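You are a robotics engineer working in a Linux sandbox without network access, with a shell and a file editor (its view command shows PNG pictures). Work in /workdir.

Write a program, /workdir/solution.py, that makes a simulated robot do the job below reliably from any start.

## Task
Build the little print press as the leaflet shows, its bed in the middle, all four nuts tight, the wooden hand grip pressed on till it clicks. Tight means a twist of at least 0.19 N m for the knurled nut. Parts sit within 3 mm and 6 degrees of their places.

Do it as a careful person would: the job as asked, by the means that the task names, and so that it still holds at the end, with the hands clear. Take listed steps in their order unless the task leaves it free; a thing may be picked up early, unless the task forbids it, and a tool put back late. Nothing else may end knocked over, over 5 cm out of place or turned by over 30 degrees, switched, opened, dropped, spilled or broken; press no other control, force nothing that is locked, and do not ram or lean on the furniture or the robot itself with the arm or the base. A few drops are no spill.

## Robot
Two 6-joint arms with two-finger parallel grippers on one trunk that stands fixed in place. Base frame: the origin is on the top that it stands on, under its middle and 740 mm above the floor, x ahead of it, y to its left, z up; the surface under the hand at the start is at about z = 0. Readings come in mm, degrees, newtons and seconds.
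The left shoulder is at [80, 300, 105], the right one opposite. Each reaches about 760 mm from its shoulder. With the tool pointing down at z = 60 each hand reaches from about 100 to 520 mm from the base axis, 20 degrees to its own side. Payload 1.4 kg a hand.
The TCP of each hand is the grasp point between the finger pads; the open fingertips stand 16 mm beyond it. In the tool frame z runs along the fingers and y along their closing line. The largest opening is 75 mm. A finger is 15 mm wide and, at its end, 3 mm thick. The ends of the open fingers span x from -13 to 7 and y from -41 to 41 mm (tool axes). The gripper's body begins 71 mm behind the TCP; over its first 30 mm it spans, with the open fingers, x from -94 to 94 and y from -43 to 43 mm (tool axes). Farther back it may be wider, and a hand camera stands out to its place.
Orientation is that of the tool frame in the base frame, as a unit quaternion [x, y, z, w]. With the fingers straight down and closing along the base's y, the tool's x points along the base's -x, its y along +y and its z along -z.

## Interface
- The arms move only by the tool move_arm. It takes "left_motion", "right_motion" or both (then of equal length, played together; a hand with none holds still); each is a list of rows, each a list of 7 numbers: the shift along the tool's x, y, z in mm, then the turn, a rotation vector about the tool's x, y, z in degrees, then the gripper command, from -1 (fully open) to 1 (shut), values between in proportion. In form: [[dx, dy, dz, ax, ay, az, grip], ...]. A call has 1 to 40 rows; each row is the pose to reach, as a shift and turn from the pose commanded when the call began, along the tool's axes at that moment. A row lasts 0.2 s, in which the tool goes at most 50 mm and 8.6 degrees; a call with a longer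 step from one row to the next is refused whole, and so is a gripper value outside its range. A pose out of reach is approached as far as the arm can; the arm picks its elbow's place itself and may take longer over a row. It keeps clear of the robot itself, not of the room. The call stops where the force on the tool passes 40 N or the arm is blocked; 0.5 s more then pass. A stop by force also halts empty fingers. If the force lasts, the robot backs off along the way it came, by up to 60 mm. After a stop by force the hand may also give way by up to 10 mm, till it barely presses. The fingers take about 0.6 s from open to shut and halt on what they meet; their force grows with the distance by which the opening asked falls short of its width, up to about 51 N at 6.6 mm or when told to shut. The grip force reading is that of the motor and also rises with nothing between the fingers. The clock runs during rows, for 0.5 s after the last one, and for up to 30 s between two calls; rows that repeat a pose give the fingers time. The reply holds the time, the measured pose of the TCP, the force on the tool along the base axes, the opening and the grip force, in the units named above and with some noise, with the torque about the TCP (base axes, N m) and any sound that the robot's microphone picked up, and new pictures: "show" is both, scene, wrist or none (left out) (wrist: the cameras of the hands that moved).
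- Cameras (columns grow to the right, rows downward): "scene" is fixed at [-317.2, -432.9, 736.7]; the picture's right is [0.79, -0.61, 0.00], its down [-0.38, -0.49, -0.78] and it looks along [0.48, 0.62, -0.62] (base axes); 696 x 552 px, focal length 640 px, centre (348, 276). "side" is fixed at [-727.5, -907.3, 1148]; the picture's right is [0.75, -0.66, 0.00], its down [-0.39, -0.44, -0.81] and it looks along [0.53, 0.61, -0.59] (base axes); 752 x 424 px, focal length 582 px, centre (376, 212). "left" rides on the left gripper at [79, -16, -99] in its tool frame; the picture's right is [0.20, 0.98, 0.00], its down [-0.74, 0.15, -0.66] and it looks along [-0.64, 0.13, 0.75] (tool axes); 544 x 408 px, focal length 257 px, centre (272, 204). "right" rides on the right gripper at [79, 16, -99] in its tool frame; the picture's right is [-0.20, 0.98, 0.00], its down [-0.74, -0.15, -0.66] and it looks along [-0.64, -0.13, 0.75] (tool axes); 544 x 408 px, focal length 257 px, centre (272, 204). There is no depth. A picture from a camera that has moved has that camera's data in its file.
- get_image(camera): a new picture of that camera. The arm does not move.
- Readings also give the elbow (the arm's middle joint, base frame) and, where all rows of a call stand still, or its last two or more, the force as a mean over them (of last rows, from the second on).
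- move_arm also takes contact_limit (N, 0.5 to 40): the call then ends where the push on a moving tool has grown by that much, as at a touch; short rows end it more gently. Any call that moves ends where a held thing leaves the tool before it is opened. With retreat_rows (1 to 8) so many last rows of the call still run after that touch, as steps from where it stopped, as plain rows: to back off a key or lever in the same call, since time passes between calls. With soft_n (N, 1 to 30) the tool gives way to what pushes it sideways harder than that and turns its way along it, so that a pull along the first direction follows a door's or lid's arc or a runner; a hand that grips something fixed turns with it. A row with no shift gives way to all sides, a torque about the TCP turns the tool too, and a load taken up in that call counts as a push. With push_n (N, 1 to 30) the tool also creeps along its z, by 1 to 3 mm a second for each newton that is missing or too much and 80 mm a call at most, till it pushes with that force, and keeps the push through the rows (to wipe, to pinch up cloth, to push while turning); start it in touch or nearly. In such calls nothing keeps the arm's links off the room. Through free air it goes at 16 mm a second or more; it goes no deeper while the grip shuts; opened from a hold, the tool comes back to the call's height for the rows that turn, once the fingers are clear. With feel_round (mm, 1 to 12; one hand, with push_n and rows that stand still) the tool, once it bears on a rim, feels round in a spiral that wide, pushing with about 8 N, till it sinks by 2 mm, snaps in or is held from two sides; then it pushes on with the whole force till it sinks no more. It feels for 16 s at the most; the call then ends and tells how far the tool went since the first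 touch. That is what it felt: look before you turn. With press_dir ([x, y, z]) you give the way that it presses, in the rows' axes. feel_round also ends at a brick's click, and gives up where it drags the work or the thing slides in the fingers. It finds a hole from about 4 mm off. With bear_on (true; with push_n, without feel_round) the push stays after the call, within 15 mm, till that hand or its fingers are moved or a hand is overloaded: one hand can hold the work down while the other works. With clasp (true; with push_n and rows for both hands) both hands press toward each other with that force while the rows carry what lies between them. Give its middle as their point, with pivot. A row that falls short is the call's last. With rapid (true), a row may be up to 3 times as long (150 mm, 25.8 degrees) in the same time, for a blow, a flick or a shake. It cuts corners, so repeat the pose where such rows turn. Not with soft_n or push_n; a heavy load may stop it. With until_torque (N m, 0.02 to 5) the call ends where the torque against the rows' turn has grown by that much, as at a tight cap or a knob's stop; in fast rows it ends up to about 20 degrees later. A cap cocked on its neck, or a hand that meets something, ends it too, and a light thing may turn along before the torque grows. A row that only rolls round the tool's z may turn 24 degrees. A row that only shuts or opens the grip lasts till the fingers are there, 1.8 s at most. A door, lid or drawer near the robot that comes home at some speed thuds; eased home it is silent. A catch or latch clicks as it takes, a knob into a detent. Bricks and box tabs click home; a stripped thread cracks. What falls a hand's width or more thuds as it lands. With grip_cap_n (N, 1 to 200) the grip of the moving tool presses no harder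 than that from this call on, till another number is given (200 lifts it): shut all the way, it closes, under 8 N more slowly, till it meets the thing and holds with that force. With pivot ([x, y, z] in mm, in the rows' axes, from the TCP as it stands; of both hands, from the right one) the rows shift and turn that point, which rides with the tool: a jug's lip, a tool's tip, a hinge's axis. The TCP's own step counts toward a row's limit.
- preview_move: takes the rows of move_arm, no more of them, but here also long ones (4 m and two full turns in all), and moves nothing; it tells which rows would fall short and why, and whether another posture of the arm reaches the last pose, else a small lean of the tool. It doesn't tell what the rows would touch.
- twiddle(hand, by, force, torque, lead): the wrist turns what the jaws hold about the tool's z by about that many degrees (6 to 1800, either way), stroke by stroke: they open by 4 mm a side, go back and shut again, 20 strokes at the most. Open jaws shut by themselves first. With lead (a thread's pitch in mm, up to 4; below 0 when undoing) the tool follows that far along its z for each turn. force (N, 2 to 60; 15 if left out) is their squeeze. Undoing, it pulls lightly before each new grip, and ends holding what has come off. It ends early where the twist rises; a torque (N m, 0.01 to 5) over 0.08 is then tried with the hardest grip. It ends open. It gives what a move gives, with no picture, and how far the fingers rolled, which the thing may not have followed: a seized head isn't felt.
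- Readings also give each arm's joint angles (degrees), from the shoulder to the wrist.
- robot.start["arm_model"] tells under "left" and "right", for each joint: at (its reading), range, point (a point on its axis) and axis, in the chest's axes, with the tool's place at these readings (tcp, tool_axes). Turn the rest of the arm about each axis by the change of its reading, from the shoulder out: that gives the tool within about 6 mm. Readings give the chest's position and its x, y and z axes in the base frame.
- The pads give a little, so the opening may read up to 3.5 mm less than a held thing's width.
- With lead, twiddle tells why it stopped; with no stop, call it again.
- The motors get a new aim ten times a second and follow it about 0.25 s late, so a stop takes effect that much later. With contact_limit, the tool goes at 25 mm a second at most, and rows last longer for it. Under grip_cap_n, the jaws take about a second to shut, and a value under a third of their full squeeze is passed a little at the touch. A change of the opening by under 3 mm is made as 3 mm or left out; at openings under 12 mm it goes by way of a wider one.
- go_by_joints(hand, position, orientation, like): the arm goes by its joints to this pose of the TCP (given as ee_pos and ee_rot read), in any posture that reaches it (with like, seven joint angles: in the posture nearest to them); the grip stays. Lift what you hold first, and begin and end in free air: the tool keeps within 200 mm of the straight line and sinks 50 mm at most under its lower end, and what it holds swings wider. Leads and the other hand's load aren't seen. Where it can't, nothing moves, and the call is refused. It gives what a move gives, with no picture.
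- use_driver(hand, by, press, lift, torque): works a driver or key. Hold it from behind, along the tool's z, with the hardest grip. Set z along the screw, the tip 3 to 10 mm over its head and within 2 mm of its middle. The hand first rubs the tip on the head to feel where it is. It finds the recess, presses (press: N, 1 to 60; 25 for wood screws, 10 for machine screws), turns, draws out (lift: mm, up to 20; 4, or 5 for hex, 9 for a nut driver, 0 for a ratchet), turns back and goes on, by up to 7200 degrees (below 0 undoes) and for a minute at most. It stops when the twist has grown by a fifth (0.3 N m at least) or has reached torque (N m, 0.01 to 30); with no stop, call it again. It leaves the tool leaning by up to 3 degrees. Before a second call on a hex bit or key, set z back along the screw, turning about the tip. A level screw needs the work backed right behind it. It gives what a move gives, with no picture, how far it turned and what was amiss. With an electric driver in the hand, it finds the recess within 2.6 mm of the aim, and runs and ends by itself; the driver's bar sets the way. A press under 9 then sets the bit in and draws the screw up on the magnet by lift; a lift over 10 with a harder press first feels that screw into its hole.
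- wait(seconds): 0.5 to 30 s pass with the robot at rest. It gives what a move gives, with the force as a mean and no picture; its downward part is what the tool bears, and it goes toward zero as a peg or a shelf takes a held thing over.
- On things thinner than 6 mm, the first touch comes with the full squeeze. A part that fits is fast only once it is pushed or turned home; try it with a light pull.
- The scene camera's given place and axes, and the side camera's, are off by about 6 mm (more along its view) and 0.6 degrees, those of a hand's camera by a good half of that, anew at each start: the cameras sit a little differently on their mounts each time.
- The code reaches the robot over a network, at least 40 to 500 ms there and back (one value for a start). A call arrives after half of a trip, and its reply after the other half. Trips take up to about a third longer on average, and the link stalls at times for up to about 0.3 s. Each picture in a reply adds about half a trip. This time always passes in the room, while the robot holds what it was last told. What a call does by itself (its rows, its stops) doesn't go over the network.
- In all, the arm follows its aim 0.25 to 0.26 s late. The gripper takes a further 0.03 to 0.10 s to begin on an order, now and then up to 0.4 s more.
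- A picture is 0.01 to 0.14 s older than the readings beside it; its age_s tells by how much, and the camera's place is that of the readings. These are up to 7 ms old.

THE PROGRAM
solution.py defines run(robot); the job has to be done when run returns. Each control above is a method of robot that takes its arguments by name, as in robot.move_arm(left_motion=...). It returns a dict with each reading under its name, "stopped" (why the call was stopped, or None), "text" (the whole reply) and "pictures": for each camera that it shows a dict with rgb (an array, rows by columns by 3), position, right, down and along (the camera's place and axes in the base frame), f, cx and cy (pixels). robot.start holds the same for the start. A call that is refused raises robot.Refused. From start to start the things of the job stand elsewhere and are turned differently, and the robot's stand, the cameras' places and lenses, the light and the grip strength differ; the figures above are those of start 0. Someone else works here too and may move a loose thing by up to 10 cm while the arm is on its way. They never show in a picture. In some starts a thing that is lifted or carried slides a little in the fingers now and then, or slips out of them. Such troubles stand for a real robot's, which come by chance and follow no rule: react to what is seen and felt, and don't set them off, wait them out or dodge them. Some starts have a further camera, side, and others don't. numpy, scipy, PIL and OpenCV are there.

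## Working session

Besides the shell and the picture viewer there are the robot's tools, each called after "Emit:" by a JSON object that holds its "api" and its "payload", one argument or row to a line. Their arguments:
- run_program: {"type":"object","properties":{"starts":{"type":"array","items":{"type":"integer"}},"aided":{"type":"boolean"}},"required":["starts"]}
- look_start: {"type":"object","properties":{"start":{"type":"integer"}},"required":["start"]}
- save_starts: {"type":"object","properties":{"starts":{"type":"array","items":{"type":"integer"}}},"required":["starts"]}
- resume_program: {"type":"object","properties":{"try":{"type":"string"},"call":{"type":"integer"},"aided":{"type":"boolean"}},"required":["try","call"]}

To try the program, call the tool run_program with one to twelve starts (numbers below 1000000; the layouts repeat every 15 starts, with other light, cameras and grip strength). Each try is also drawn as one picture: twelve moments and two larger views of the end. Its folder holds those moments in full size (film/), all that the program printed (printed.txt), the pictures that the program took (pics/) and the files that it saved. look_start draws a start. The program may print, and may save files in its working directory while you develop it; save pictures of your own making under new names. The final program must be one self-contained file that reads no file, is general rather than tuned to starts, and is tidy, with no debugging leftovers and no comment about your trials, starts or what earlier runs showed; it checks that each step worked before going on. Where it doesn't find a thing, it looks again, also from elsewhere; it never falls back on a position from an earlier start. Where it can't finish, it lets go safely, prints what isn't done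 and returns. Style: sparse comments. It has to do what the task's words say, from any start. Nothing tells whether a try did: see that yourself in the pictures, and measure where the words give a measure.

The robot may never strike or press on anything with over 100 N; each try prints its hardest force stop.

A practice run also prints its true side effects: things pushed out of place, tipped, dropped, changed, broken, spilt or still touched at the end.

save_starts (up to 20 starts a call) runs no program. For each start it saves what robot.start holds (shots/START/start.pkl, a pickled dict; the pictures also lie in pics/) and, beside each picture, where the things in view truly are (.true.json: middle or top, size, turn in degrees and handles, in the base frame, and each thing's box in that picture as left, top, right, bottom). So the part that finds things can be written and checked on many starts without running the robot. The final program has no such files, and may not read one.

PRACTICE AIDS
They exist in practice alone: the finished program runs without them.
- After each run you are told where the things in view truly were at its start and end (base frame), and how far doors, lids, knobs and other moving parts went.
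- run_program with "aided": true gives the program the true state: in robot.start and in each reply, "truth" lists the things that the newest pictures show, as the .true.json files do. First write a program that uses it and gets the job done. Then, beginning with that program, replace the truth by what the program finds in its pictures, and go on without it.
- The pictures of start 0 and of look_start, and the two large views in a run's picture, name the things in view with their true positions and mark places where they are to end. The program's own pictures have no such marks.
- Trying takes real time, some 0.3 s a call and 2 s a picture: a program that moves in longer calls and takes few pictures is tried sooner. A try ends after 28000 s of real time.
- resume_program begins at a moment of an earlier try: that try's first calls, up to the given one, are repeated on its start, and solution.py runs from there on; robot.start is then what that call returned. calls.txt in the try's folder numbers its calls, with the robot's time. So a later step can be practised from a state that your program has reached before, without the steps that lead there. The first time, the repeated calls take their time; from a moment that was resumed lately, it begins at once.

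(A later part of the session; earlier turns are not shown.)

```bash
cd /workdir; cat src/f_scene.py
```

```text
# ---------------------------------------------------------------- knowing where things are

UNKNOWNS = 2 * len(ARM_DOUBT) + 6


class Thing:
    """A thing on the table (no parent), on the base or in a hand; local is its pose there.

    anchor tells how a place on the table that was measured by an arm moves when that arm's errors are revised.
    """

    def __init__(self, kind, local, parent=None):
        self.kind, self.local, self.parent = kind, local, parent
        self.sure, self.done, self.seat = True, False, None
        self.eye, self.nearest, self.evidence = None, np.inf, 0.0
        self.anchor = np.zeros((6, UNKNOWNS))

    @property
    def at(self):
        return self.parent.at @ self.local if self.parent else self.local

    @property
    def guided(self):
        return bool(self.parent) and self.seat is not None

    def doubt(self, mm, degrees):
        if not self.parent:
            return lying_doubt(self.kind, mm, degrees)
        return spread(2, 2) if self.guided else spread(min(mm, 4), degrees)


def leaflet_pose(x, y, yaw):
    return flat(x, y, 0, yaw) @ turn(1, 30)


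class Leaflet:
    """Finds the standing leaflet by letting every picture vote for its outline."""

    def __init__(self):
        places = itertools.product(range(390, 620, 10), range(-330, 331, 15), range(-24, 25, 4))
        self.poses = np.array([leaflet_pose(*place) for place in places], np.float32)
        self.votes = np.zeros(len(self.poses))
        rim = [((0, y, z), (0, 0, way)) for y in np.linspace(-190, 190, 9) for z, way in ((0, 1), (301, -1))]
        rim += [((0, side * 210, z), (0, -side, 0)) for z in np.linspace(25, 270, 6) for side in (1, -1)]
        self.points = np.float32([[np.add(p, np.multiply(way, side * d)) for p, way in rim for d in (7, 16)] for side in (1, -1)])

    def vote(self, view, free):
        seen = np.float32(inv(view.camera)) @ self.poses
        paint = np.where(free, view.paint("paper"), np.nan).astype(np.float32)
        inside, outside = (cv2.remap(paint, np.float32(view.project(p @ seen[:, :3, :3].transpose(0, 2, 1) + seen[:, None, :3, 3])),
                                     None, cv2.INTER_NEAREST, borderValue=np.nan) for p in self.points)
        self.votes += np.nansum(inside - outside, 1)

    def obstacles(self):
        return [(LEAFLET, self.poses[self.votes.argmax()].astype(float))] if self.votes.max() > 12 else []


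class Scene:
    """The things found so far, and one Kalman filter for the errors of both arms and the base's pose."""

    def __init__(self, robot):
        self.robot = robot
        self.state = np.zeros(UNKNOWNS)
        self.doubt = np.diag(np.r_[ARM_DOUBT, ARM_DOUBT, np.zeros(6)] ** 2)
        self.slots = {side: np.arange(len(ARM_DOUBT)) + i * len(ARM_DOUBT) for i, side in enumerate(("left", "right"))}
        self.arms = [Arm(robot, side, self.state[slot[0]:slot[-1] + 1]) for side, slot in self.slots.items()]
        self.things, self.base, self.leaflet = [], None, Leaflet()
        self.trunk, self.stands = (trunk_shape([arm.foot for arm in self.arms]), np.eye(4)), {}
        self.fallen, self.hints, self.left_edge = set(), [], 415.0

    def other(self, arm):
        return self.arms[arm is self.arms[0]]

    def of(self, kind):
        return [thing for thing in self.things if thing.kind.family is kind]

    def missing(self):
        return [kind for kind in (BASE,) + PARTS if sum(t.sure and t.evidence > 0.8 for t in self.of(kind)) < kind.count]

    def right_edge(self):
        """Farther to the right there is another table, with things that are not of this job."""
        return self.base.at[1, 3] - 630 if self.base else -690

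    def within_reach(self, points):
        reach = np.min([np.linalg.norm((points - arm.foot)[..., :2], axis=-1) for arm in self.arms], 0)
        return (reach > 55) & (reach < 640) & (points[..., 0] > -100) & (points[..., 1] > self.right_edge())

    def room(self, arm, skip=(), parked=False):
        other = self.other(arm)
        obstacles = [(thing.kind.shape, thing.at) for thing in self.things if thing not in skip and thing is not arm.load]
        obstacles += [(kind.stand, at) for kind, at in self.stands.items()] + [self.trunk]
        obstacles += self.leaflet.obstacles() + other.body(park_joints(other) if parked else other.q)
        return Room(arm, obstacles, self.left_edge)

    def hide(self, view, arms):
        """Rule out the trunk and these arms in a picture."""
        for shape, at in [self.trunk] + [part for arm in arms for part in arm.body(arm.q)]:
            view.cover(view.free, shape.cages(), at, 2)

    def glance(self, picture):
        """Use a fixed camera's picture to find the leaflet, and for hints where to look."""
        view = View(picture)
        self.hide(view, self.arms)
        self.leaflet.vote(view, view.free > 0)
        self.search(None, view)

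    def calibrate(self, arm):
        """Find the camera's true seat from the outline of the open fingers."""
        fingers, view = Thing(FINGERS, np.eye(4), arm), arm.picture()
        note_view(view, arm)  #D
        return self.measure(arm, view, fingers, spread(0.12, 0.1), least=0.62)

    def look(self, arm, mistrust=0.0):
        view = arm.picture()
        keep = np.exp(-np.linalg.norm(arm.read_q - arm.last_seen) / 30 - 0.01)
        passing = self.slots[arm.side][PASSING]
        self.state[passing] *= keep
        self.doubt[passing] *= keep
        self.doubt[:, passing] *= keep
        self.doubt[passing, passing] += (1 - keep ** 2 + mistrust ** 2) * ARM_DOUBT[PASSING] ** 2
        arm.last_seen = arm.read_q
        view.camera = arm.at @ arm.mount
        arm.mask(view)
        self.hide(view, [self.other(arm)])
        note_view(view, arm)  #D
        return view

    def slopes(self, arm, view, thing, at):
        """How the filter's state moves a thing in the picture, in the thing's own axes."""
        slopes, slot = adjoint(inv(at)) @ thing.anchor if thing else np.zeros((6, UNKNOWNS)), self.slots[arm.side]
        from_camera = -adjoint(inv(at) @ view.camera)
        slopes[:, slot[16:]] += from_camera
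        if thing is None or thing.parent is not arm:
            tool_slopes = jacobian(frames(arm.foot, arm.q)) @ arm.error_terms(arm.read_q)
            slopes[:, slot[:16]] += from_camera @ adjoint(inv(arm.mount)) @ tool_slopes
        if thing and self.base and self.base in (thing, thing.parent):
            slopes[:, -6:] = adjoint(inv(at) @ self.base.at)
        return slopes

    def occluders(self, view, thing, at):
        """What may hide a thing that is at this pose; what rests on it goes along with it."""
        back = inv(view.camera)
        near = [(t.kind.shape, at @ t.local if thing and t.parent is thing else t.at) for t in self.things if t is not thing and t.sure]
        near += [(kind.stand, place) for kind, place in self.stands.items() if kind is WHEEL]
        return [(shape, back @ place) for shape, place in near if np.linalg.norm((place - at)[:3, 3]) < 230]

    def learn(self, arm, view, thing, fit, own):
        """Share out what a fit tells between the filter and the thing, whose own doubt is given."""
        ray, size = inv(fit.seen)[:3, 3], thing.kind.size
        far = np.linalg.norm(ray)
        slopes = self.slopes(arm, view, thing, thing.at)
        noise = np.linalg.inv(fit.info + np.linalg.inv(spread(300, 300))) + spread(far / 1300, far / size / 8)
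        scale = 0.25 * far / view.f / size + 0.008 * thing.kind.rolls + fit.shape.rough / size / max(fit.share, 0.25) / 2
        noise[:3, :3] += np.outer(ray, ray) * scale ** 2
        surprise = log6(inv(thing.at) @ view.camera @ fit.seen)
        weights = np.linalg.inv(slopes @ self.doubt @ slopes.T + own + noise)
        strain = surprise @ weights @ surprise
        note("   learn", thing.kind.name, "d", surprise[:3], np.degrees(surprise[3:]), "strain %.1f" % strain)  #D
        # A weak fit of a loose thing may be a false one: ask more of it, and leave room to take its step back.
        loose = thing.parent is None and thing is not self.base
        weakness = loose * ramp(-fit.quality, -0.9, -0.6)
        if strain > 60 - 46 * weakness:
            return False
        gain, false = self.doubt @ slopes.T @ weights, min(0.8, 0.5 * weakness + loose * (strain / 50) ** 2)
        step = gain @ surprise
        self.state += step
        self.doubt += false * np.outer(step, step) - (1 - false) * gain @ slopes @ self.doubt
        self.doubt = (self.doubt + self.doubt.T) / 2
        thing.local = thing.local @ exp6(own @ weights @ surprise)
        for other in self.things:
            other.local = other.local @ exp6(adjoint(inv(other.at)) @ other.anchor @ step)
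            stand = self.stands.get(other.kind)
            if stand is not None and apart(stand, other.at)[0] < 45:
                self.stands[other.kind] = stand @ exp6(adjoint(inv(stand)) @ other.anchor @ step)
        if loose:
            slopes[:, self.slots[arm.side][PASSING]] = 0
            thing.anchor = thing.anchor - adjoint(thing.at) @ own @ np.linalg.inv(own + noise) @ slopes
        if self.base:
            self.base.local = self.base.local @ exp6(self.state[-6:])
            self.state[-6:] = 0
        view.camera = arm.at @ arm.mount
        return True

    def floor(self, at):
        """The height of what a thing would lie on there."""
        below = [(kind.stand, place) for kind, place in self.stands.items()] + [(BASE.shape, t.at) for t in self.of(BASE) if t.sure]
        tops = [shape.centres[0, 2] + shape.halves[0, 2] for shape, place in below
                if np.all(np.abs((inv(place) @ at)[:2, 3] - shape.centres[0, :2]) < shape.halves[0, :2])]
        return max(tops, default=0.0)

    def places(self, kind, at, eye):
        """Poses on the line of sight from eye at which a thing would be borne, each with how unlikely it is."""
        def on(level):
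            return shift(*(at[:3, 3] - eye) * (level - at[2, 3]) / (at[2, 3] - eye[2])) @ at

        lying = on(kind.rise if kind is BASE else self.floor(at) + kind.rise)
        if kind.home not in self.stands:
            return [(on(z), 0.0) for z in kind.perches] + [(lying, 0.07 * bool(kind.perches))]
        perched = on(kind.perches[-1])
        x, y = (inv(self.stands[kind.home]) @ perched)[:2, 3]
        off = np.hypot(x / 2, np.abs(np.subtract(kind.slots, y)).min())
        if off > 25 or abs(perched[2, 3] - lying[2, 3]) < 1:
            return [(lying, 0.0)]
        return [(perched, 0.1 * ramp(off, 5, 14)), (lying, 0.08 * ramp(-off, -12, -4))]

    def measure(self, arm, view, thing, *doubts, least=0.55):
        """Fit a thing where it is expected, within ever wider doubts. Tells whether it was there."""
        kind, loose = thing.kind, thing.parent is None and thing is not self.base
        places, fits = [(thing.at, 0.0)], []
        if loose:
            places = self.places(kind, thing.at, thing.at[:3, 3] + UP if thing.eye is None else thing.eye)
            if kind in (BRASS, WHEEL):
                places += [(at @ turn(2, 180), odds + 0.03) for at, odds in places[:1]]
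        for tier, own in enumerate(doubts):
            for at, odds in places:
                slopes = self.slopes(arm, view, thing, at)
                doubt = slopes @ self.doubt @ slopes.T + own + spread(0.4, 0.4)
                found = locate(view, kind.shape, inv(view.camera) @ at, doubt, self.occluders(view, thing, at), odds + 0.06 * tier)
                fits += [(fit, own) for fit in found]
            fit, own = max(fits, key=lambda option: option[0].merit(0.3 if loose else 0.05))
            if fit.quality > 0.78 and fit.strain() < 25:
                break
        note_fit("measure", kind, fit)  #D
        if fit.quality < least or (loose and fit.colour < 0.15):
            return False
        if thing is self.base:
            self.doubt[-6:, -6:] += own
            own = np.zeros((6, 6))
        before, thing.local = thing.local, view.camera @ fit.guess if loose else thing.local
        if not self.learn(arm, view, thing, fit, own):
            thing.local = before
            return False
        if thing.parent is not arm and not thing.guided:
            self.sighted(view, thing, fit)
        return True

    def sighted(self, view, thing, fit):
        kind, thing.eye = thing.kind, view.camera[:3, 3]
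        thing.evidence += fit.quality * min(1, fit.share + 0.2)
        # Beyond the things the table may end at a wall.
        self.left_edge = max(self.left_edge, (thing.at[1, 3] + 125) * (thing.evidence > 0.8))
        if kind.stand and abs(thing.at[2, 3] - kind.perches[0]) < 3 and apart(self.stands.get(kind, thing.at), thing.at)[0] < 45:
            self.stands[kind] = flat(*thing.at[:2, 3], 0, heading(thing.at))
            if kind is BRASS and not self.of(STEEL):
                # The steel roller is hard to tell from the wood that it mirrors: check the next cradle for it.
                self.things.append(Thing(STEEL, thing.at @ shift(y=STEEL.slots[0])))
                self.things[-1].sure, self.things[-1].anchor = False, thing.anchor

    def forget(self, thing):
        self.things.remove(thing)
        if thing.evidence <= 1:
            self.stands.pop(thing.kind, None)
        else:
            self.hints += [(thing.kind.family, carry(shift(*thing.at[:2, 3]) @ turn(2, a), (70, 0, 8))) for a in range(0, 360, 60)]

    def share(self, view, thing):
        """How much of a thing's outline should show in a picture."""
        seen = inv(view.camera) @ thing.at
        near = 0 < seen[2, 3] and np.linalg.norm(seen[:3, 3]) < 250 + 2 * thing.kind.size
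        return near and Outline(view, thing.kind.shape, seen, self.occluders(view, thing, thing.at)).share

    def in_view(self, view, thing):
        if self.base not in (thing, thing.parent or thing):
            return self.share(view, thing) > 0.72
        return self.share(view, thing) > (0.22 if thing is self.base and not thing.sure else 0.5)

    def scan(self, arm, view, things):
        """Check these loose things if the picture shows them, then search it for what is missing."""
        for thing in sorted(things, key=lambda t: -t.kind.size):
            if not (thing.guided and thing.sure) and self.in_view(view, thing):
                missed, thing.sure = not thing.sure, self.measure(arm, view, thing, thing.doubt(3, 3))
                if not thing.sure and (missed or 0 < thing.evidence < 0.8) and thing is not self.base:
                    self.forget(thing)
        self.search(arm, view)

    def search(self, arm, view):
        """Look for missing things on each patch of their paint that nothing explains yet."""
        for colours in ALIKE:
            missing = self.missing()
            kinds = [kind for family in (BASE,) + PARTS for kind in [family] + family.tumbles * (family in self.fallen)
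                     if kind.shape.colour in colours and (family in missing or len(colours) > 1)]
            wanted = {kind.family for kind in kinds if kind.family in missing}
            for pixels in self.patches(view, colours, bool(wanted & self.fallen - {BASE})) if wanted else ():
                self.identify(arm, view, pixels, kinds)

    def patches(self, view, colours, on_press):
        """Patches of these paints beside the known things, and if asked also those on the press."""
        free, plain = np.ones_like(view.free), view.paint("black") < 0.5
        for thing in sorted((t for t in self.things if t.sure), key=lambda t: t.at[2, 3]):
            bare = on_press and self.base in (thing, thing.parent) and thing.kind.shape.colour not in colours
            view.cover(free, thing.kind.shape.cages(), thing.at, value=bare * (2 if thing is self.base else 1))
        for shape, at in self.leaflet.obstacles():
            view.cover(free, shape.cages(), at)
        mask = np.uint8((np.max([view.paint(colour) for colour in colours], 0) > 0.45) & ((free == 1) | (free == 2) & plain))
        mask = cv2.morphologyEx(mask * view.free, cv2.MORPH_OPEN, np.ones((2, 2)))
        _, labels, stats, _ = cv2.connectedComponentsWithStats(cv2.morphologyEx(mask, cv2.MORPH_CLOSE, np.ones((3, 3))))
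        areas = stats[1:, cv2.CC_STAT_AREA]
        return [np.argwhere(labels == i + 1)[:, ::-1] for i in np.argsort(-areas)[:14] if areas[i] > 30]

    def ledges(self, kind, view, pixel):
        """The heights at which a fallen part that shows there could be lying on the press."""
        if kind.family not in self.fallen or kind is BASE or not (self.base and self.base.sure):
            return []
        top = max([PLATE + 22] + [t.at[2, 3] + t.kind.shape.bounds()[1][2] for t in self.things if t.done])
        return [z for z in np.arange(PLATE, top + 6, 12) + kind.rise
                if np.all(np.abs(carry(inv(self.base.at), view.on_level(pixel, z + kind.core[:, 2].mean()))[:2]) < (90, 110))]

    def identify(self, arm, view, pixels, kinds):
        """Let these kinds compete for a patch; where none wins or it is too far off, keep it as a hint."""
        middle, eye, options = pixels.mean(0), view.camera[:3, 3], []
        for kind in kinds:
            level = min(self.places(kind, shift(*view.on_level(middle, 12)), eye), key=lambda place: place[1])[0][2, 3]
            for z, askew in [(level, False)] + [(z, True) for z in self.ledges(kind, view, middle)]:
                spot = view.on_level(middle, z + 10 if askew else 12)
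                area = cv2.contourArea(cv2.convexHull(np.float32(view.project(carry(inv(view.camera) @ flat(*spot[:2], z, 45), kind.core)))))
                if self.within_reach(spot) and 0.22 * area < len(pixels) < (8 if kind is GUIDE else 3) * area:
                    self.hints.append((kind.family, spot * (1, 1, 0.2 if askew else 1)))
                    if arm and np.linalg.norm(spot - eye) < (200 if askew else 290) + 2 * kind.size:
                        options += [(score, kind, at, askew) for score, at in proposals(view, kind, pixels, z)]
        options.sort(key=lambda option: -option[0])
        finds = []
        for score, kind, at, askew in options[:8 if any(option[3] for option in options) else 5]:
            if score > max(0.2, 0.6 * options[0][0]):
                fit = self.fit_anew(arm, view, kind, at, askew)
                painted = fit.colour > 0.25 or askew and kind is STEEL
                if painted and fit.share > (0.6 if kind is not BASE else 0.33 if self.base else 0.45):
                    merit = fit.merit() + 0.2 * fit.covers(pixels) - 0.02 * (kind.count == 0) - 0.04 * askew
                    finds.append((merit, fit, kind, askew))
        if finds:
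            _, fit, kind, askew = max(finds, key=lambda find: find[0])
            if fit.quality > 0.64 + max(0, 0.8 - fit.share) * (kind is not BASE) and kind.family in self.missing():
                self.adopt(arm, view, kind, fit, askew)

    def fit_anew(self, arm, view, kind, at, askew):
        slopes, ray = self.slopes(arm, view, None, at), (inv(at) @ view.camera)[:3, 3]
        doubt = spread(1.5 + kind.size / 35, (1 if kind.rolls else 12, 12, 6) if askew else (1, 1, 5))
        errors = slopes @ self.doubt @ slopes.T
        doubt[3:, 3:] += errors[3:, 3:]
        doubt[:3, :3] += np.outer(ray, ray) * ((errors[2, 2] + (50 if askew else 16 * bool(kind.perches))) / ray[2] ** 2 + 0.01 ** 2)
        others = self.occluders(view, self.base if kind is BASE else None, at)
        fit = max(locate(view, kind.shape, inv(view.camera) @ at, doubt, others, rounds=2 if askew else 1), key=Fit.merit)
        note_fit("anew" + "*" * askew, kind, fit)  #D
        return fit

    def lodged(self, kind, seen, eye):
        """The pose close to this on the line of sight at which a part rests on the press, if there is one."""
        press, points = [t for t in self.things if t.done or t is self.base], np.vstack([kind.hull[:, :3], kind.core])
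        for step in sorted(np.arange(-0.07, 0.08, 0.01), key=abs):
            at = shift(*(seen[:3, 3] - eye) * step) @ seen
            if -3.5 < min(t.kind.shape.distance(carry(inv(t.at) @ at, points)).min() for t in press) < 1:
                return at
        return None

    def adopt(self, arm, view, kind, fit, askew):
        """Take a new find for a thing that had gone astray, or else for one not seen before."""
        seen, eye = view.camera @ fit.seen, view.camera[:3, 3]
        if askew:
            at = self.lodged(kind, seen, eye)
            if at is None:
                return
            thing, own = Thing(kind, inv(self.base.at) @ at, self.base), spread(1.5, 3)
        else:
            at, _ = min(self.places(kind, seen, eye), key=lambda place: apart(place[0], seen)[0] + 100 * place[1])
            thing, own = Thing(kind, flat(*at[:3, 3], heading(at))), lying_doubt(kind, 30, 20) + spread((0, 0, 4 * (kind is GUIDE)), 0)
        # From afar, what lies right beside its like is the same one seen again.
        blurred = np.linalg.norm(fit.seen[:3, 3]) / 30
        clash = [t for t in self.things if t.kind.shape.distance(carry(inv(t.at) @ thing.at, kind.core)).min()
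                 < blurred * (t.kind.family is kind.family and not t.done) - 4]
        firm = [t for t in clash if t.sure and (t.parent or t is self.base or t.evidence > fit.quality - 0.2)]
        if any(kind is not BASE or not t.parent for t in firm):
            return
        old = self.base
        if kind is BASE:
            self.base = thing
            self.doubt[-6:], self.doubt[:, -6:] = 0, 0
            self.doubt[-6:, -6:], own = own, np.zeros((6, 6))
        if not self.learn(arm, view, thing, fit, own):
            self.base = old
        elif kind is BASE and old:
            self.base, old.sure = old, True
            old.local = min((thing.local @ m for m, _ in BASE.turns), key=lambda m: apart(m, old.local)[1])
            self.doubt[-6:], self.doubt[:, -6:] = 0, 0
            self.doubt[-6:, -6:] = lying_doubt(BASE, 3, 2)
            self.sighted(view, old, fit)
        else:
            for ghost in clash:
                if ghost not in firm and ghost is not self.base:
                    self.forget(ghost)
            kin = self.of(kind.family)
            if len(kin) == kind.family.count:
                self.forget(min((t for t in kin if not t.sure or t.evidence <= 0.8), key=lambda t: (t.sure, apart(t.at, thing.at)[0])))
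            self.things.append(thing)
            self.sighted(view, thing, fit)
            thing.nearest = np.linalg.norm(fit.seen[:3, 3])
            note("found", kind.name, thing.at[:3, 3], heading(thing.at), "tumbled" * (kind.count == 0), thing.at[2, :3] if askew else "")  #D


def lying_doubt(kind, mm, degrees):
    return spread((mm, mm, 0.7 if kind.perches else 0.2), (0.2, 0.2, degrees))


def held_doubt(thing, mm):
    """A held thing can slide and turn between the pads, but hardly out of their plane."""
    pads = adjoint(inv(thing.local) @ shift(z=8))
    return pads @ spread((mm, 0.25, mm), (0.5, 1.3 * mm, 0.5)) @ pads.T


def park_joints(arm):
    return np.array([8.0 * arm.sign, -25, 12, 78, 0, 0])
```

```bash
cd /workdir; cat src/h_job.py
```

```text
# ---------------------------------------------------------------- the job

class Job:
    def __init__(self, robot):
        self.robot, self.scene = robot, Scene(robot)
        self.survey = Survey(self.scene)
        self.seats, self.centred = {kind: list(kind.seats) for kind in PARTS}, False

    # -- getting about

    def travel(self, arm, goal):
        """Take the arm to these joint angles on a clear way, with the other arm parked."""
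        self.park(self.scene.other(arm))
        self.drive(arm, goal)

    def park(self, arm):
        if np.abs(arm.q - park_joints(arm)).max() > 8:
            self.drive(arm, park_joints(arm))

    def drive(self, arm, goal):
        for _ in range(3):
            room, hand = self.scene.room(arm), arm.hand(max(arm.gap, arm.opening))
            stops = next(filter(arm.may, itertools.islice(room.routes(arm.q, goal, hand), 12)), None)
            arrived = stops is not None and arm.follow(stops)
            note("no way", arm.side, stops is None, arm.q, goal) if not arrived else None  #D
            arm.check_hold()
            if arrived:
                return
            self.edge_out(arm, room, hand)
        raise Trouble("no clear way for the arm")

    def edge_out(self, arm, room, hand):
        """Make a short move to where there is more room, upward if that will do."""
        steps = joints(arm.foot, np.array([shift(*RNG.normal((0, 0, 6), 11)) @ arm.at @ exp6(np.r_[0, 0, 0, RNG.normal(0, 0.05, 3)])
                                           for _ in range(80)]))
        steps = [q for q in steps if leeway(arm.foot, q - room.offset) > 1.5 and np.abs(q - arm.q).max() < 20]
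        steps.sort(key=lambda q: -sum(room.clearance(p, hand) for p in ((arm.q + q) / 2, q)) - frames(arm.foot, q)[-1][2, 3] / 2)
        for q in steps[:8]:
            if arm.may([arm.q, q]):
                arm.follow([arm.q, q])
                return

    # -- looking

    def start(self):
        scene = self.scene
        for name, picture in self.robot.start["pictures"].items():
            if name not in ("left", "right"):
                scene.glance(picture)
        for arm in scene.arms:
            calibrated = scene.calibrate(arm)
            arm.follow([arm.q, park_joints(arm)])
            if not calibrated:
                scene.calibrate(arm)
        self.overlook()
        self.explore(lambda: not scene.missing(), 20)

    def overlook(self):
        self.scene.glance(self.robot.get_image(camera="scene")["pictures"]["scene"])

    def explore(self, enough, limit):
        scene = self.scene
        for _ in range(limit):
            choice = None if enough() else self.survey.next_view()
            if choice is None:
                break
            arm, q = choice
            arm.opening = OPEN
            try:
                self.travel(arm, q)
            except Trouble as trouble:
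                print(f"Trouble: {trouble}.")
            view = scene.look(arm)
            scene.leaflet.vote(view, view.free > 0)
            scene.scan(arm, view, scene.things)
            self.survey.mark(arm, view)

    def find_base(self, arm, view):
        """Measure the base; where little of it shows, the blocks on its posts stand in."""
        scene, found = self.scene, False
        if scene.share(view, scene.base) < 0.12:
            for block in scene.of(TALL) + scene.of(YOKE):
                if block.done and scene.share(view, block) > 0.25:
                    found |= scene.measure(arm, view, block, spread(0.4, 0.4), least=0.65)
        doubts = [lying_doubt(BASE, 0.3, 0.15)] + [lying_doubt(BASE, 8, 4)] * (not found)
        if not (scene.measure(arm, view, scene.base, *doubts, least=0.45) or found):
            scene.base.sure = False
            scene.search(arm, view)
            self.survey.start_over()
            raise Trouble("the base is not where it was")

    def follow(self, arm, view, kind, *slides):
        """Measure the bed or the brass roller, which have play on the press."""
        thing = self.scene.of(kind)[0]
        found = self.scene.measure(arm, view, thing, *(spread((mm, 0.5, 0.3), (0.2, 0.2, 0.4)) for mm in slides), least=0.6)
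        thing.local = flat(*thing.local[:2, 3], thing.seat[2, 3], heading(thing.local))
        return found

    def sight(self, arm, base=True):
        """Measure the held thing, and the base with it."""
        scene, thing = self.scene, arm.load
        view = scene.look(arm)
        arm.check_hold()
        if base:
            self.find_base(arm, view)
            if thing.kind in BEARERS:
                self.follow(arm, view, BEARERS[thing.kind], 0.7)
        doubts = [held_doubt(thing, mm) for mm in (1, 4, 12)]
        if scene.share(view, thing) > 0.1 and not scene.measure(arm, view, thing, *doubts, least=0.5):
            thing.sure = False
            raise Trouble(f"the {thing.kind.name} cannot be made out in the hand")

    def target(self, kind, seat):
        """A seat as it truly is: it goes with the part that bears it."""
        if kind not in BEARERS:
            return seat
        bearer = self.scene.of(BEARERS[kind])[0]
        return bearer.local @ inv(bearer.seat) @ seat

    def offset(self, thing, seat):
        """How far a part's ends are from their places at most, as last seen."""
        ends = [(side * thing.kind.span, 0, 0) for side in (1, -1)]
        return np.abs(carry(inv(self.scene.base.at @ self.target(thing.kind, seat)) @ thing.at, ends) - ends).max(0)

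    def tilt(self, thing):
        return np.degrees(np.arccos(min(1, (inv(self.scene.base.at) @ thing.at)[2, 2])))

    # -- picking up and putting down

    def pick(self, move):
        """Take the thing as planned. Tells False where it has to be planned anew."""
        scene, source = self.scene, move.source
        arm, thing, kind, planned = source.arm, source.thing, source.kind, source.at @ move.take
        arm.opening = OPEN
        self.travel(arm, joints(arm.foot, planned @ move.grip @ shift(z=-source.standoff)))
        view = scene.look(arm)
        if kind.family in scene.fallen and thing.nearest > 230 and not thing.guided:
            # From afar, the ways in which it may lie are hard to tell apart.
            thing.sure, thing.nearest = False, 0
            scene.search(arm, view)
            if thing not in scene.things:
                scene.things[-1].nearest = 0
                return False
        thing.sure = scene.measure(arm, view, thing, thing.doubt(4, 4))
        scene.scan(arm, view, [t for t in scene.things if t is not thing and apart(t.at, planned)[0] < 110 + t.kind.size / 2])
        if not thing.sure or apart(thing.at, planned)[0] > 15:
            arm.failed += [planned @ move.grip] * (not thing.sure)
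            self.survey.start_over()
            return False
        reach = on_table(arm, kind, thing.at, scene.room(arm, [thing]), [move.grip], source.pinch)
        turns = [apart(thing.at @ m, planned)[1] for m, _ in reach.turns]
        if min(turns) > 15 or not np.isfinite(reach.cost(0, np.argmin(turns))):
            return False
        take = reach.turns[np.argmin(turns)][0]
        self.grasp(reach, thing, take @ move.grip)
        at = thing.at @ take
        lift = LIFT if thing.parent is None else POST_TOP + 17 + kind.rise - at[2, 3]
        held = inv(arm.at) @ at
        thing.local, thing.parent, arm.load = shift(held[0, 3], 0, held[2, 3]) @ pose(move.grip[:3, :3].T), arm, thing
        thing.anchor = 0 * thing.anchor
        arm.line(shift(z=lift) @ arm.at, 8)
        arm.check_hold()
        return True

    def grasp(self, reach, thing, grip):
        """From the standoff, close the fingers on a part; grip is the tool's pose in its axes."""
        arm, kind, opening, tool = reach.arm, reach.kind, reach.opening, thing.at @ grip
        small = kind.size < 70
        back, near = tool @ shift(z=-reach.standoff), shift(z=-22 if small else -30)
        arm.fingers(opening)
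        if not arm.may([arm.q] + [joints(arm.foot, tool @ step) for step in (near, np.eye(4))]):
            raise Trouble(f"the arm's own body is in the way to the {kind.name}")
        arm.line(tool @ near)
        if not thing.guided:
            # A small part shows its distance only from close by, but then better than the arm's readings do.
            view = self.scene.look(arm, mistrust=3 * small)
            seen = self.scene.measure(arm, view, thing, thing.doubt(10 if small else 2.5, 3), least=0.45)
            if np.any(np.greater(apart(tool, thing.at @ grip), (30, 12))) or not seen and self.scene.share(view, thing) > 0.5:
                arm.line(back)
                raise Trouble(f"the {kind.name} is not where it was")
            tool = thing.at @ grip
            back = tool @ shift(z=-reach.standoff)
        arm.settle(tool @ near, 1.5, tool[:3, 2], tries=2)
        if not arm.line(tool, 8, contact_limit=8):
            short = -(inv(tool) @ arm.at)[2, 3]
            if short > 7:
                arm.line(back)
                raise Trouble(f"the fingers met something on the way to the {kind.name}")
            tool = tool @ shift(z=-short - 1.5)
        arm.settle(tool, 0.8, tool[:3, 0], tries=2)
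        arm.fingers(0)
        note("GRIP", kind.name, "gap", arm.gap, "off", log6(inv(tool) @ arm.at)[:3])  #D
        if not arm.holds(kind):
            arm.fingers(opening)
            arm.line(back)
            raise Trouble(f"the fingers missed the {kind.name}")

    def let_go(self, arm, parent, local):
        thing, arm.load = arm.load, None
        thing.parent, thing.local = parent, local
        arm.fingers(min(OPEN, thing.kind.width + 7))

    def put_down(self, goal, put):
        arm, thing, at = goal.arm, goal.arm.load, goal.at @ put
        self.travel(arm, joints(arm.foot, shift(z=LIFT) @ at @ inv(thing.local)))
        if thing.sure:
            planned = thing.local
            self.sight(arm, base=False)
            reach = on_table(arm, thing.kind, goal.at, self.scene.room(arm), [inv(thing.local)], turns=[(put, 0)])
            reach.margin = -2
            if np.hypot(*apart(planned, thing.local)) > 3 and not np.isfinite(reach.cost(0, 0)):
                raise Slip(f"the {thing.kind.name} has slid in the fingers")
            arm.line(shift(z=8) @ at @ inv(thing.local))
            arm.settle(shift(z=8) @ at @ inv(thing.local), 2, tries=1)
        aloft = carry(at, thing.kind.hull[:, :3])[:, 2].min() > 8
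        arm.line(shift(z=0 if aloft else -4) @ at @ inv(thing.local), 2, contact_limit=4, free=False)
        thing.sure &= arm.holds(thing.kind)
        self.let_go(arm, None, shift(*(thing.at - at)[:2, 3]) @ goal.at)
        arm.fingers(min(OPEN, thing.kind.width + 2 * PLAY))
        arm.line(arm.at @ shift(z=-STANDOFF))
        thing.kind, thing.eye, thing.nearest = goal.rest, None, 0 if goal.rest is thing.kind else np.inf

    def lay_down(self, arm):
        """Put the held thing on the table, wherever this grip allows."""
        thing, room = arm.load, self.scene.room(arm, parked=True)
        ways = thing.kind.ways_down(thing.kind)
        for count, at in enumerate(itertools.islice(free_places(self.scene, thing, thing.kind), 900)):
            goal = on_table(arm, thing.kind, at, room, [inv(thing.local)], turns=ways)
            cost, put = goal.best(0)
            if cost < 1 + count / 25:
                return self.put_down(goal, put)
        raise Trouble(f"no place to put the {thing.kind.name} down")

    def empty(self, arm):
        """After trouble: lay down what the hand still holds, or note that it fell."""
        thing = arm.load
        for _ in range(3):
            if arm.load and arm.gap > 3:
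                thing.sure &= arm.holds(thing.kind)
                try:
                    self.lay_down(arm)
                except Trouble as trouble:
                    print(f"Trouble: {trouble}.")
        if arm.load:
            if arm.gap > 3:
                arm.line(shift(z=-thing.at[2, 3]) @ arm.at, 4, contact_limit=5, free=False)
            self.let_go(arm, None, flat(*thing.at[:2, 3], thing.kind.rise, heading(thing.at)))
            thing.sure, thing.eye = False, None
            arm.line(arm.at @ shift(z=-25))
        if not thing.sure:
            self.scene.fallen.add(thing.kind.family)
            self.survey.start_over()
            self.overlook()
            self.explore(lambda: thing.kind.family not in self.scene.missing(), 6)

    def carry_out(self, move):
        """Make a planned move. Where a grip or a way of putting fails, it is chosen less readily from then on."""
        source, goal = move.source, move.goal
        tool = source.at @ move.take @ move.grip
        try:
            if self.pick(move):
                tool = goal.at @ move.put @ move.grip
                if goal.seat is None:
                    self.put_down(goal, move.put)
                else:
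                    self.deliver(goal.arm, goal.seat, move.put)
        except Trouble as trouble:
            if not isinstance(trouble, Slip):
                source.arm.failed.append(tool)
            raise

    # -- fitting

    def insert(self, arm, seat):
        """Bring the held part onto its guides and along them, till it is nearly on its seat."""
        base, thing, kind = self.scene.base, arm.load, arm.load.kind
        way, rise = way_in(kind, seat)
        goal, slack = STOPS.get(kind, (0.0, np.clip(kind.entry / 2.5, 2.5, 8)))

        def tool(distance, nudge=np.eye(4)):
            return base.at @ shift(*(way * distance)) @ self.target(kind, seat) @ nudge @ inv(thing.local)

        def distance():
            return (inv(base.at) @ thing.at - self.target(kind, seat))[:3, 3] @ way

        def fits():
            reach = on_press(arm, kind, base, seat, self.scene.room(arm), [inv(thing.local)])
            reach.margin = -2
            return np.isfinite(reach.cost(0, 0))

        self.travel(arm, joints(arm.foot, tool(rise)))
        self.sight(arm)
        if rise > kind.entry + 25:
            arm.settle(tool(rise), 2, tries=2)
        # One camera judges least well along its line of sight: later tries go mostly that way.
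        for attempt, u in enumerate((0, 0, 1, -1, 2, -2, 0, 1.4, -1.4, 3, -3, 0.7, -0.7)):
            if not fits():
                raise Trouble(f"the {kind.name} has slid in the fingers")
            v, yaw = RNG.uniform(-1, 1, 2) * min(1.5, 0.2 * attempt)
            nudge = shift(0, v, u) if kind is WHEEL else flat(u, v, 0, yaw)
            arm.line(tool(kind.entry + 5), 8)
            self.sight(arm)
            ends = carry(thing.local, [(side * kind.span, 0, 0) for side in (1, -1)])
            arm.settle(tool(kind.entry + 2.5, nudge), 0.65, base.at[:3, :3] @ way, ends)
            first = max(goal - 1.5, kind.entry - 7)
            arm.line(tool(first, nudge), 2, contact_limit=5, free=False)
            note("peck", kind.name, "dist", distance(), "aim", first, arm.force)  #D
            arm.check_hold()
            if distance() < max(first + 3, 2.6):
                for _ in range(3):
                    if distance() > goal + 8:
                        arm.line(tool(goal + 5), 5, contact_limit=8, free=False)
                if goal - 0.5 < distance() < goal + 8:
                    arm.line(tool(goal - 1.5), 2, contact_limit=4, free=False)
                self.sight(arm)
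                note("down", kind.name, distance(), self.offset(thing, seat), arm.force, self.tilt(thing))  #D
                # A part that is well within its guides slides the last bit by itself.
                limits = np.where(np.abs(way) > 0.5, slack, 2.5 if kind.entry < 10 or kind.rolls and kind is not WHEEL else 6)
                if np.all(self.offset(thing, shift(*(way * goal)) @ seat) < limits) and (kind is not LINO or self.tilt(thing) < 2):
                    return
        raise Trouble(f"the {kind.name} does not go onto its guides")

    def deliver(self, arm, seat, put):
        """Put the held part on its guides and let go."""
        scene, thing, kind = self.scene, arm.load, arm.load.kind
        way, rise = way_in(kind, seat)
        try:
            self.insert(arm, seat @ put)
        except Trouble as trouble:
            away = (inv(scene.base.at) @ thing.at - seat)[:3, 3]
            if np.linalg.norm(away - way * (away @ way)) > 12 or away @ way > rise + 10:
                raise
            if arm.gap > 3:
                arm.line(shift(*scene.base.at[:3, :3] @ way * (rise - away @ way)) @ arm.at, 6)
                raise
            print(f"Trouble: {trouble}.")
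            scene.fallen.add(kind)
        self.let_go(arm, scene.base, shift(*way * STOPS.get(kind, (0.0,))[0]) @ self.target(kind, seat))
        thing.seat, thing.sure = seat, True
        arm.line(arm.at @ shift(z=-50) if kind is WHEEL else shift(z=rise - STOPS.get(kind, (0.0,))[0]) @ arm.at, 10)
        arm.fingers(OPEN if kind is not NUT else NUT.width + 12)
        if kind is NUT and kind not in scene.fallen:
            return
        view = scene.look(arm)
        self.find_base(arm, view)
        if kind in BEARERS:
            self.follow(arm, view, BEARERS[kind], 0.7)
        if not scene.measure(arm, view, thing, spread(1.5, 1), spread(5, 5), least=0.5):
            raise self.lost(thing)
        note("inspect", kind.name, thing.sure, log6(inv(self.target(kind, seat)) @ thing.local)[:3], self.offset(thing, seat), self.tilt(thing))  #D

    def finish(self, thing):
        """Complete the step for a part that is on its guides. Tells False where it sits badly."""
        kind, seat, off = thing.kind, thing.seat, self.offset(thing, thing.seat)
        if kind is NUT:
            self.fasten(thing, seat)
        elif kind is WHEEL:
            self.clamp(thing, seat)
        elif np.any(off > (2.6, 2.6, 3)) or kind is LINO and self.tilt(thing) > 1.5:
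            return False
        thing.local = flat(*thing.local[:2, 3], seat[2, 3], heading(thing.local)) if kind in (BED, BRASS, TALL, YOKE) else self.target(kind, seat)
        thing.done = True
        if kind is BRASS:
            self.seats[WHEEL] = [other for other in WHEEL.seats if other[0, 0] * seat[0, 0] > 0]
        return True

    def fasten(self, nut, seat):
        """Run a nut down with a light grip that slips when it seats, then tighten it."""
        scene, wide, squeeze = self.scene, NUT.width + 12, 1.6
        arm, tools = longest_stroke(scene, nut)
        angle = 10 * (len(tools) - 1)
        note("stroke", arm.side, angle, np.degrees(np.arccos(-tools[0][2, 2])))  #D

        def at(tool, z=0.0):
            return shift(*nut.at[:3, 3] + z * UP) @ tool

        def sweep(opening, poses, free):
            arm.opening = opening
            reads = [arm.as_read(joints(arm.foot, tool)) for tool in poses]
            arm.play([arm.sent] + reads[:-1:2] + reads[-1:], 45, 22, free, rapid=True)

        def height():
            view = scene.look(arm)
            self.find_base(arm, view)
            if not scene.measure(arm, view, nut, spread((0.1, 0.1, 2), 0.1), least=0.4):
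                raise self.lost(nut)
            return nut.local[2, 3] - seat[2, 3]

        arm.opening = wide
        self.travel(arm, joints(arm.foot, at(tools[0], 18)))
        left = height()
        arm.line(at(tools[0]))
        arm.settle(at(tools[0]), 1, tries=2)
        for _ in range(16):
            before, seated = left, left < 0.3
            for _ in range(0 if seated else int(np.ceil(400 / angle))):
                sweep(NUT.width - squeeze, [at(tool, -1.2 * i / len(tools)) for i, tool in enumerate(tools)], False)
                seated = arm.twist > 0.17
                note("S", arm.gap, arm.force, arm.moment)  #D
                nut.local = shift(z=-LEAD * angle / 360 * (not seated)) @ nut.local
                sweep(wide, [at(tool) for tool in tools[::-1]], True)
                if seated:
                    break
            left = height()
            note("left", left, seated)  #D
            if (seated or left < 0.3) and self.tighten(arm, at(tools[0]), nut, angle):
                arm.line(shift(z=25) @ arm.at)
                if height() > 2.5:
                    raise Trouble("a nut is stuck on its thread")
                return
            squeeze = min(4.0, squeeze + 0.5 * (before - left < 0.4))
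        raise Trouble("a nut does not run down")

    def tighten(self, arm, tool, nut, limit):
        """Turn a nut in small steps with a full grip. Tells whether it came tight within the limit."""
        arm.settle(tool, 1, tries=2)
        idle = max(0.0, arm.twist)
        arm.fingers(0)
        centre, start, angle, twists = shift(*carry(arm.read @ inv(arm.at), nut.at[:3, 3])), arm.sent, 0.0, [0.0]

        def tight():
            return sum(twists[-2:]) / 2 >= TIGHT or sum(twists[-6:]) / 6 >= 0.8 * TIGHT

        while angle < limit and not tight():
            angle += np.clip((TIGHT - twists[-1]) / 0.03, 2.5, 6 + len(twists))
            arm.play([centre @ turn(2, -angle) @ inv(centre) @ start], free=False)
            twists.append(arm.twist - idle)
        note("T", idle, angle, np.array(twists))  #D
        # Let the wrist unwind before the fingers open.
        arm.play([centre @ turn(2, 2.5 - angle) @ inv(centre) @ start], free=False)
        arm.fingers(NUT.width + 12)
        if angle >= limit:
            arm.line(tool, 20, 8)
        return tight()

    def clamp(self, wheel, seat):
        """Squeeze the wheel home against the yoke, so that the loose base is not pushed."""
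        scene = self.scene
        for _, arm, grip in clamps(scene, seat)[:4]:
            def tool(distance):
                return scene.base.at @ seat @ grip @ shift(z=-distance)

            arm.opening = CLAMP
            self.travel(arm, joints(arm.foot, tool(40)))
            self.find_base(arm, scene.look(arm))
            arm.settle(tool(25), 1, tries=2)
            arm.line(tool(0), 4, contact_limit=6)
            arm.settle(tool(0), 0.8, tries=3)
            for force in (12, 30, 200):
                arm.fingers(0, grip_cap_n=force)
                note("squeeze", force, arm.gap)  #D
            arm.fingers(CLAMP)
            arm.line(tool(50))
            if any(arm.clicked for arm in scene.arms):
                return
            view = scene.look(arm)
            self.find_base(arm, view)
            if not scene.measure(arm, view, wheel, spread((2, 0.3, 0.3), 1), least=0.4):
                raise self.lost(wheel)
        raise Trouble("the hand grip does not click home")

    def lost(self, thing):
        """Note that a part has left the press, so that it is looked for."""
        thing.sure = False
        self.scene.fallen.add(thing.kind)
        self.survey.start_over()
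        return Trouble(f"the {thing.kind.name} is not on the press")

    def centre_bed(self):
        """Check that the bed is in the middle, and slide it there by one end if it is not."""
        scene, bed = self.scene, self.scene.of(BED)[0]

        def astray():
            view = scene.look(arm)
            self.find_base(arm, view)
            if not self.follow(arm, view, BED, 2.5, 12):
                raise Trouble("the bed cannot be made out")
            scene.of(LINO)[0].local = self.target(LINO, LINO.seats[0])
            note("BED", bed.local[1, 3], arm.force)  #D
            return bed.local[1, 3]

        self.explore(lambda: scene.base.sure, 12)
        reaches = [on_table(arm, BED_ENDS, bed.at, scene.room(arm, [bed], parked=True), opening=63) for arm in scene.arms]
        move = best_move([(reach, reach) for reach in reaches])
        if move is None:
            raise Trouble("no way to the bed's ends")
        arm = move.source.arm
        arm.opening = OPEN
        self.travel(arm, joints(arm.foot, bed.at @ move.take @ move.grip @ shift(z=-STANDOFF)))
        off = astray()
        self.centred = abs(off) < 1.7
        if not self.centred:
            self.grasp(move.source, bed, move.take @ move.grip)
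            try:
                for _ in range(6):
                    if abs(off) > 0.7:
                        arm.play([shift(*-off * scene.base.at[:3, 1]) @ arm.sent], 2, free=False, contact_limit=8)
                        off = astray()
            finally:
                arm.fingers(move.source.opening)
                arm.line(arm.at @ shift(z=-STANDOFF))

    # -- the order of things

    def advance(self, kind):
        """Do the next thing that brings a part of this kind nearer to its seat."""
        scene = self.scene

        def waiting():
            return [thing for thing in scene.of(kind) if thing.sure and not thing.done]

        self.explore(lambda: waiting() and scene.base and scene.base.sure, 12)
        if not (waiting() and scene.base and scene.base.sure):
            scene.fallen.add(kind)
            self.survey.start_over()
            raise Trouble(f"no {BASE.name if waiting() else kind.name} found")
        placed = sorted((thing for thing in waiting() if thing.parent), key=lambda thing: thing.guided)[:1]
        if placed and placed[0].guided and self.finish(placed[0]):
            return
        if kind is BRASS and len(self.seats[kind]) > 1 and not placed:
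            self.seats[kind] = axle_sides(scene)
        seats = [seat for seat in self.seats[kind] if not any(thing.done and thing.seat is seat for thing in scene.of(kind))]
        upright = [thing for thing in placed or waiting() if thing.kind is kind]
        choices = [upright] * bool(upright) + [[thing] for thing in placed or waiting() if thing.kind is not kind]
        for things, pinch in itertools.product(choices, range(3)):
            goals = seat_goals(scene, things, seats, pinch) if things is upright else turn_goals(scene, things[0], things[0].kind)
            move = plan(scene, things, goals, pinch)
            if move:
                note("PLAN", kind.name, move.source.arm.side, "cost", move.cost, "from", move.source.at[:3, 3], "to", move.goal.at[:3, 3], "grip", move.grip[:3, 3], np.degrees(np.arccos(-move.grip[2, 2])) * np.sign(-move.grip[2, 0]), move.goal.seat is not None, pinch, move.source.kind.flips)  #D
                return self.carry_out(move)
        for thing in waiting():
            thing.sure = False
        self.survey.start_over()
        raise Trouble(f"no way to take the {kind.name} to its place")

    def persist(self, step, enough, troubles):
        """Repeat a step till it is done, clearing up after each trouble."""
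        for _ in range(5 * troubles):
            if enough():
                return True
            note_state(self)  #D
            try:
                step()
            except Trouble as trouble:
                print(f"Trouble: {trouble}.")
                note("TROUBLE", trouble)  #D
                for arm in self.scene.arms:
                    if arm.load:
                        self.empty(arm)
                troubles -= 1
                if not troubles:
                    break
        return enough()

    def done(self, kind):
        return sum(thing.done for thing in self.scene.of(kind)) == kind.count

    def build(self):
        """Follow the leaflet, as far as the steps work out."""
        for kind in PARTS:
            # The nuts are gone over a second time, since one may ease as its neighbour is tightened.
            for _ in range(2 if kind is NUT else 1):
                for thing in self.scene.of(kind):
                    thing.done = False
                if not self.persist(lambda: self.advance(kind), lambda: self.done(kind), 7 + 2 * kind.count):
                    return
        self.persist(self.centre_bed, lambda: self.centred, 4)

    def undone(self):
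        return [kind.name for kind in PARTS if not self.done(kind)] + ["bed in the middle"] * (not self.centred)


def run(robot):
    job = Job(robot)
    for step in (job.start, job.build, *(functools.partial(job.park, arm) for arm in job.scene.arms)):
        try:
            step()
        except Trouble as trouble:
            print(f"Trouble: {trouble}.")
    print("Not done: " + ", ".join(job.undone()) if job.undone() else "The press is built.")
```

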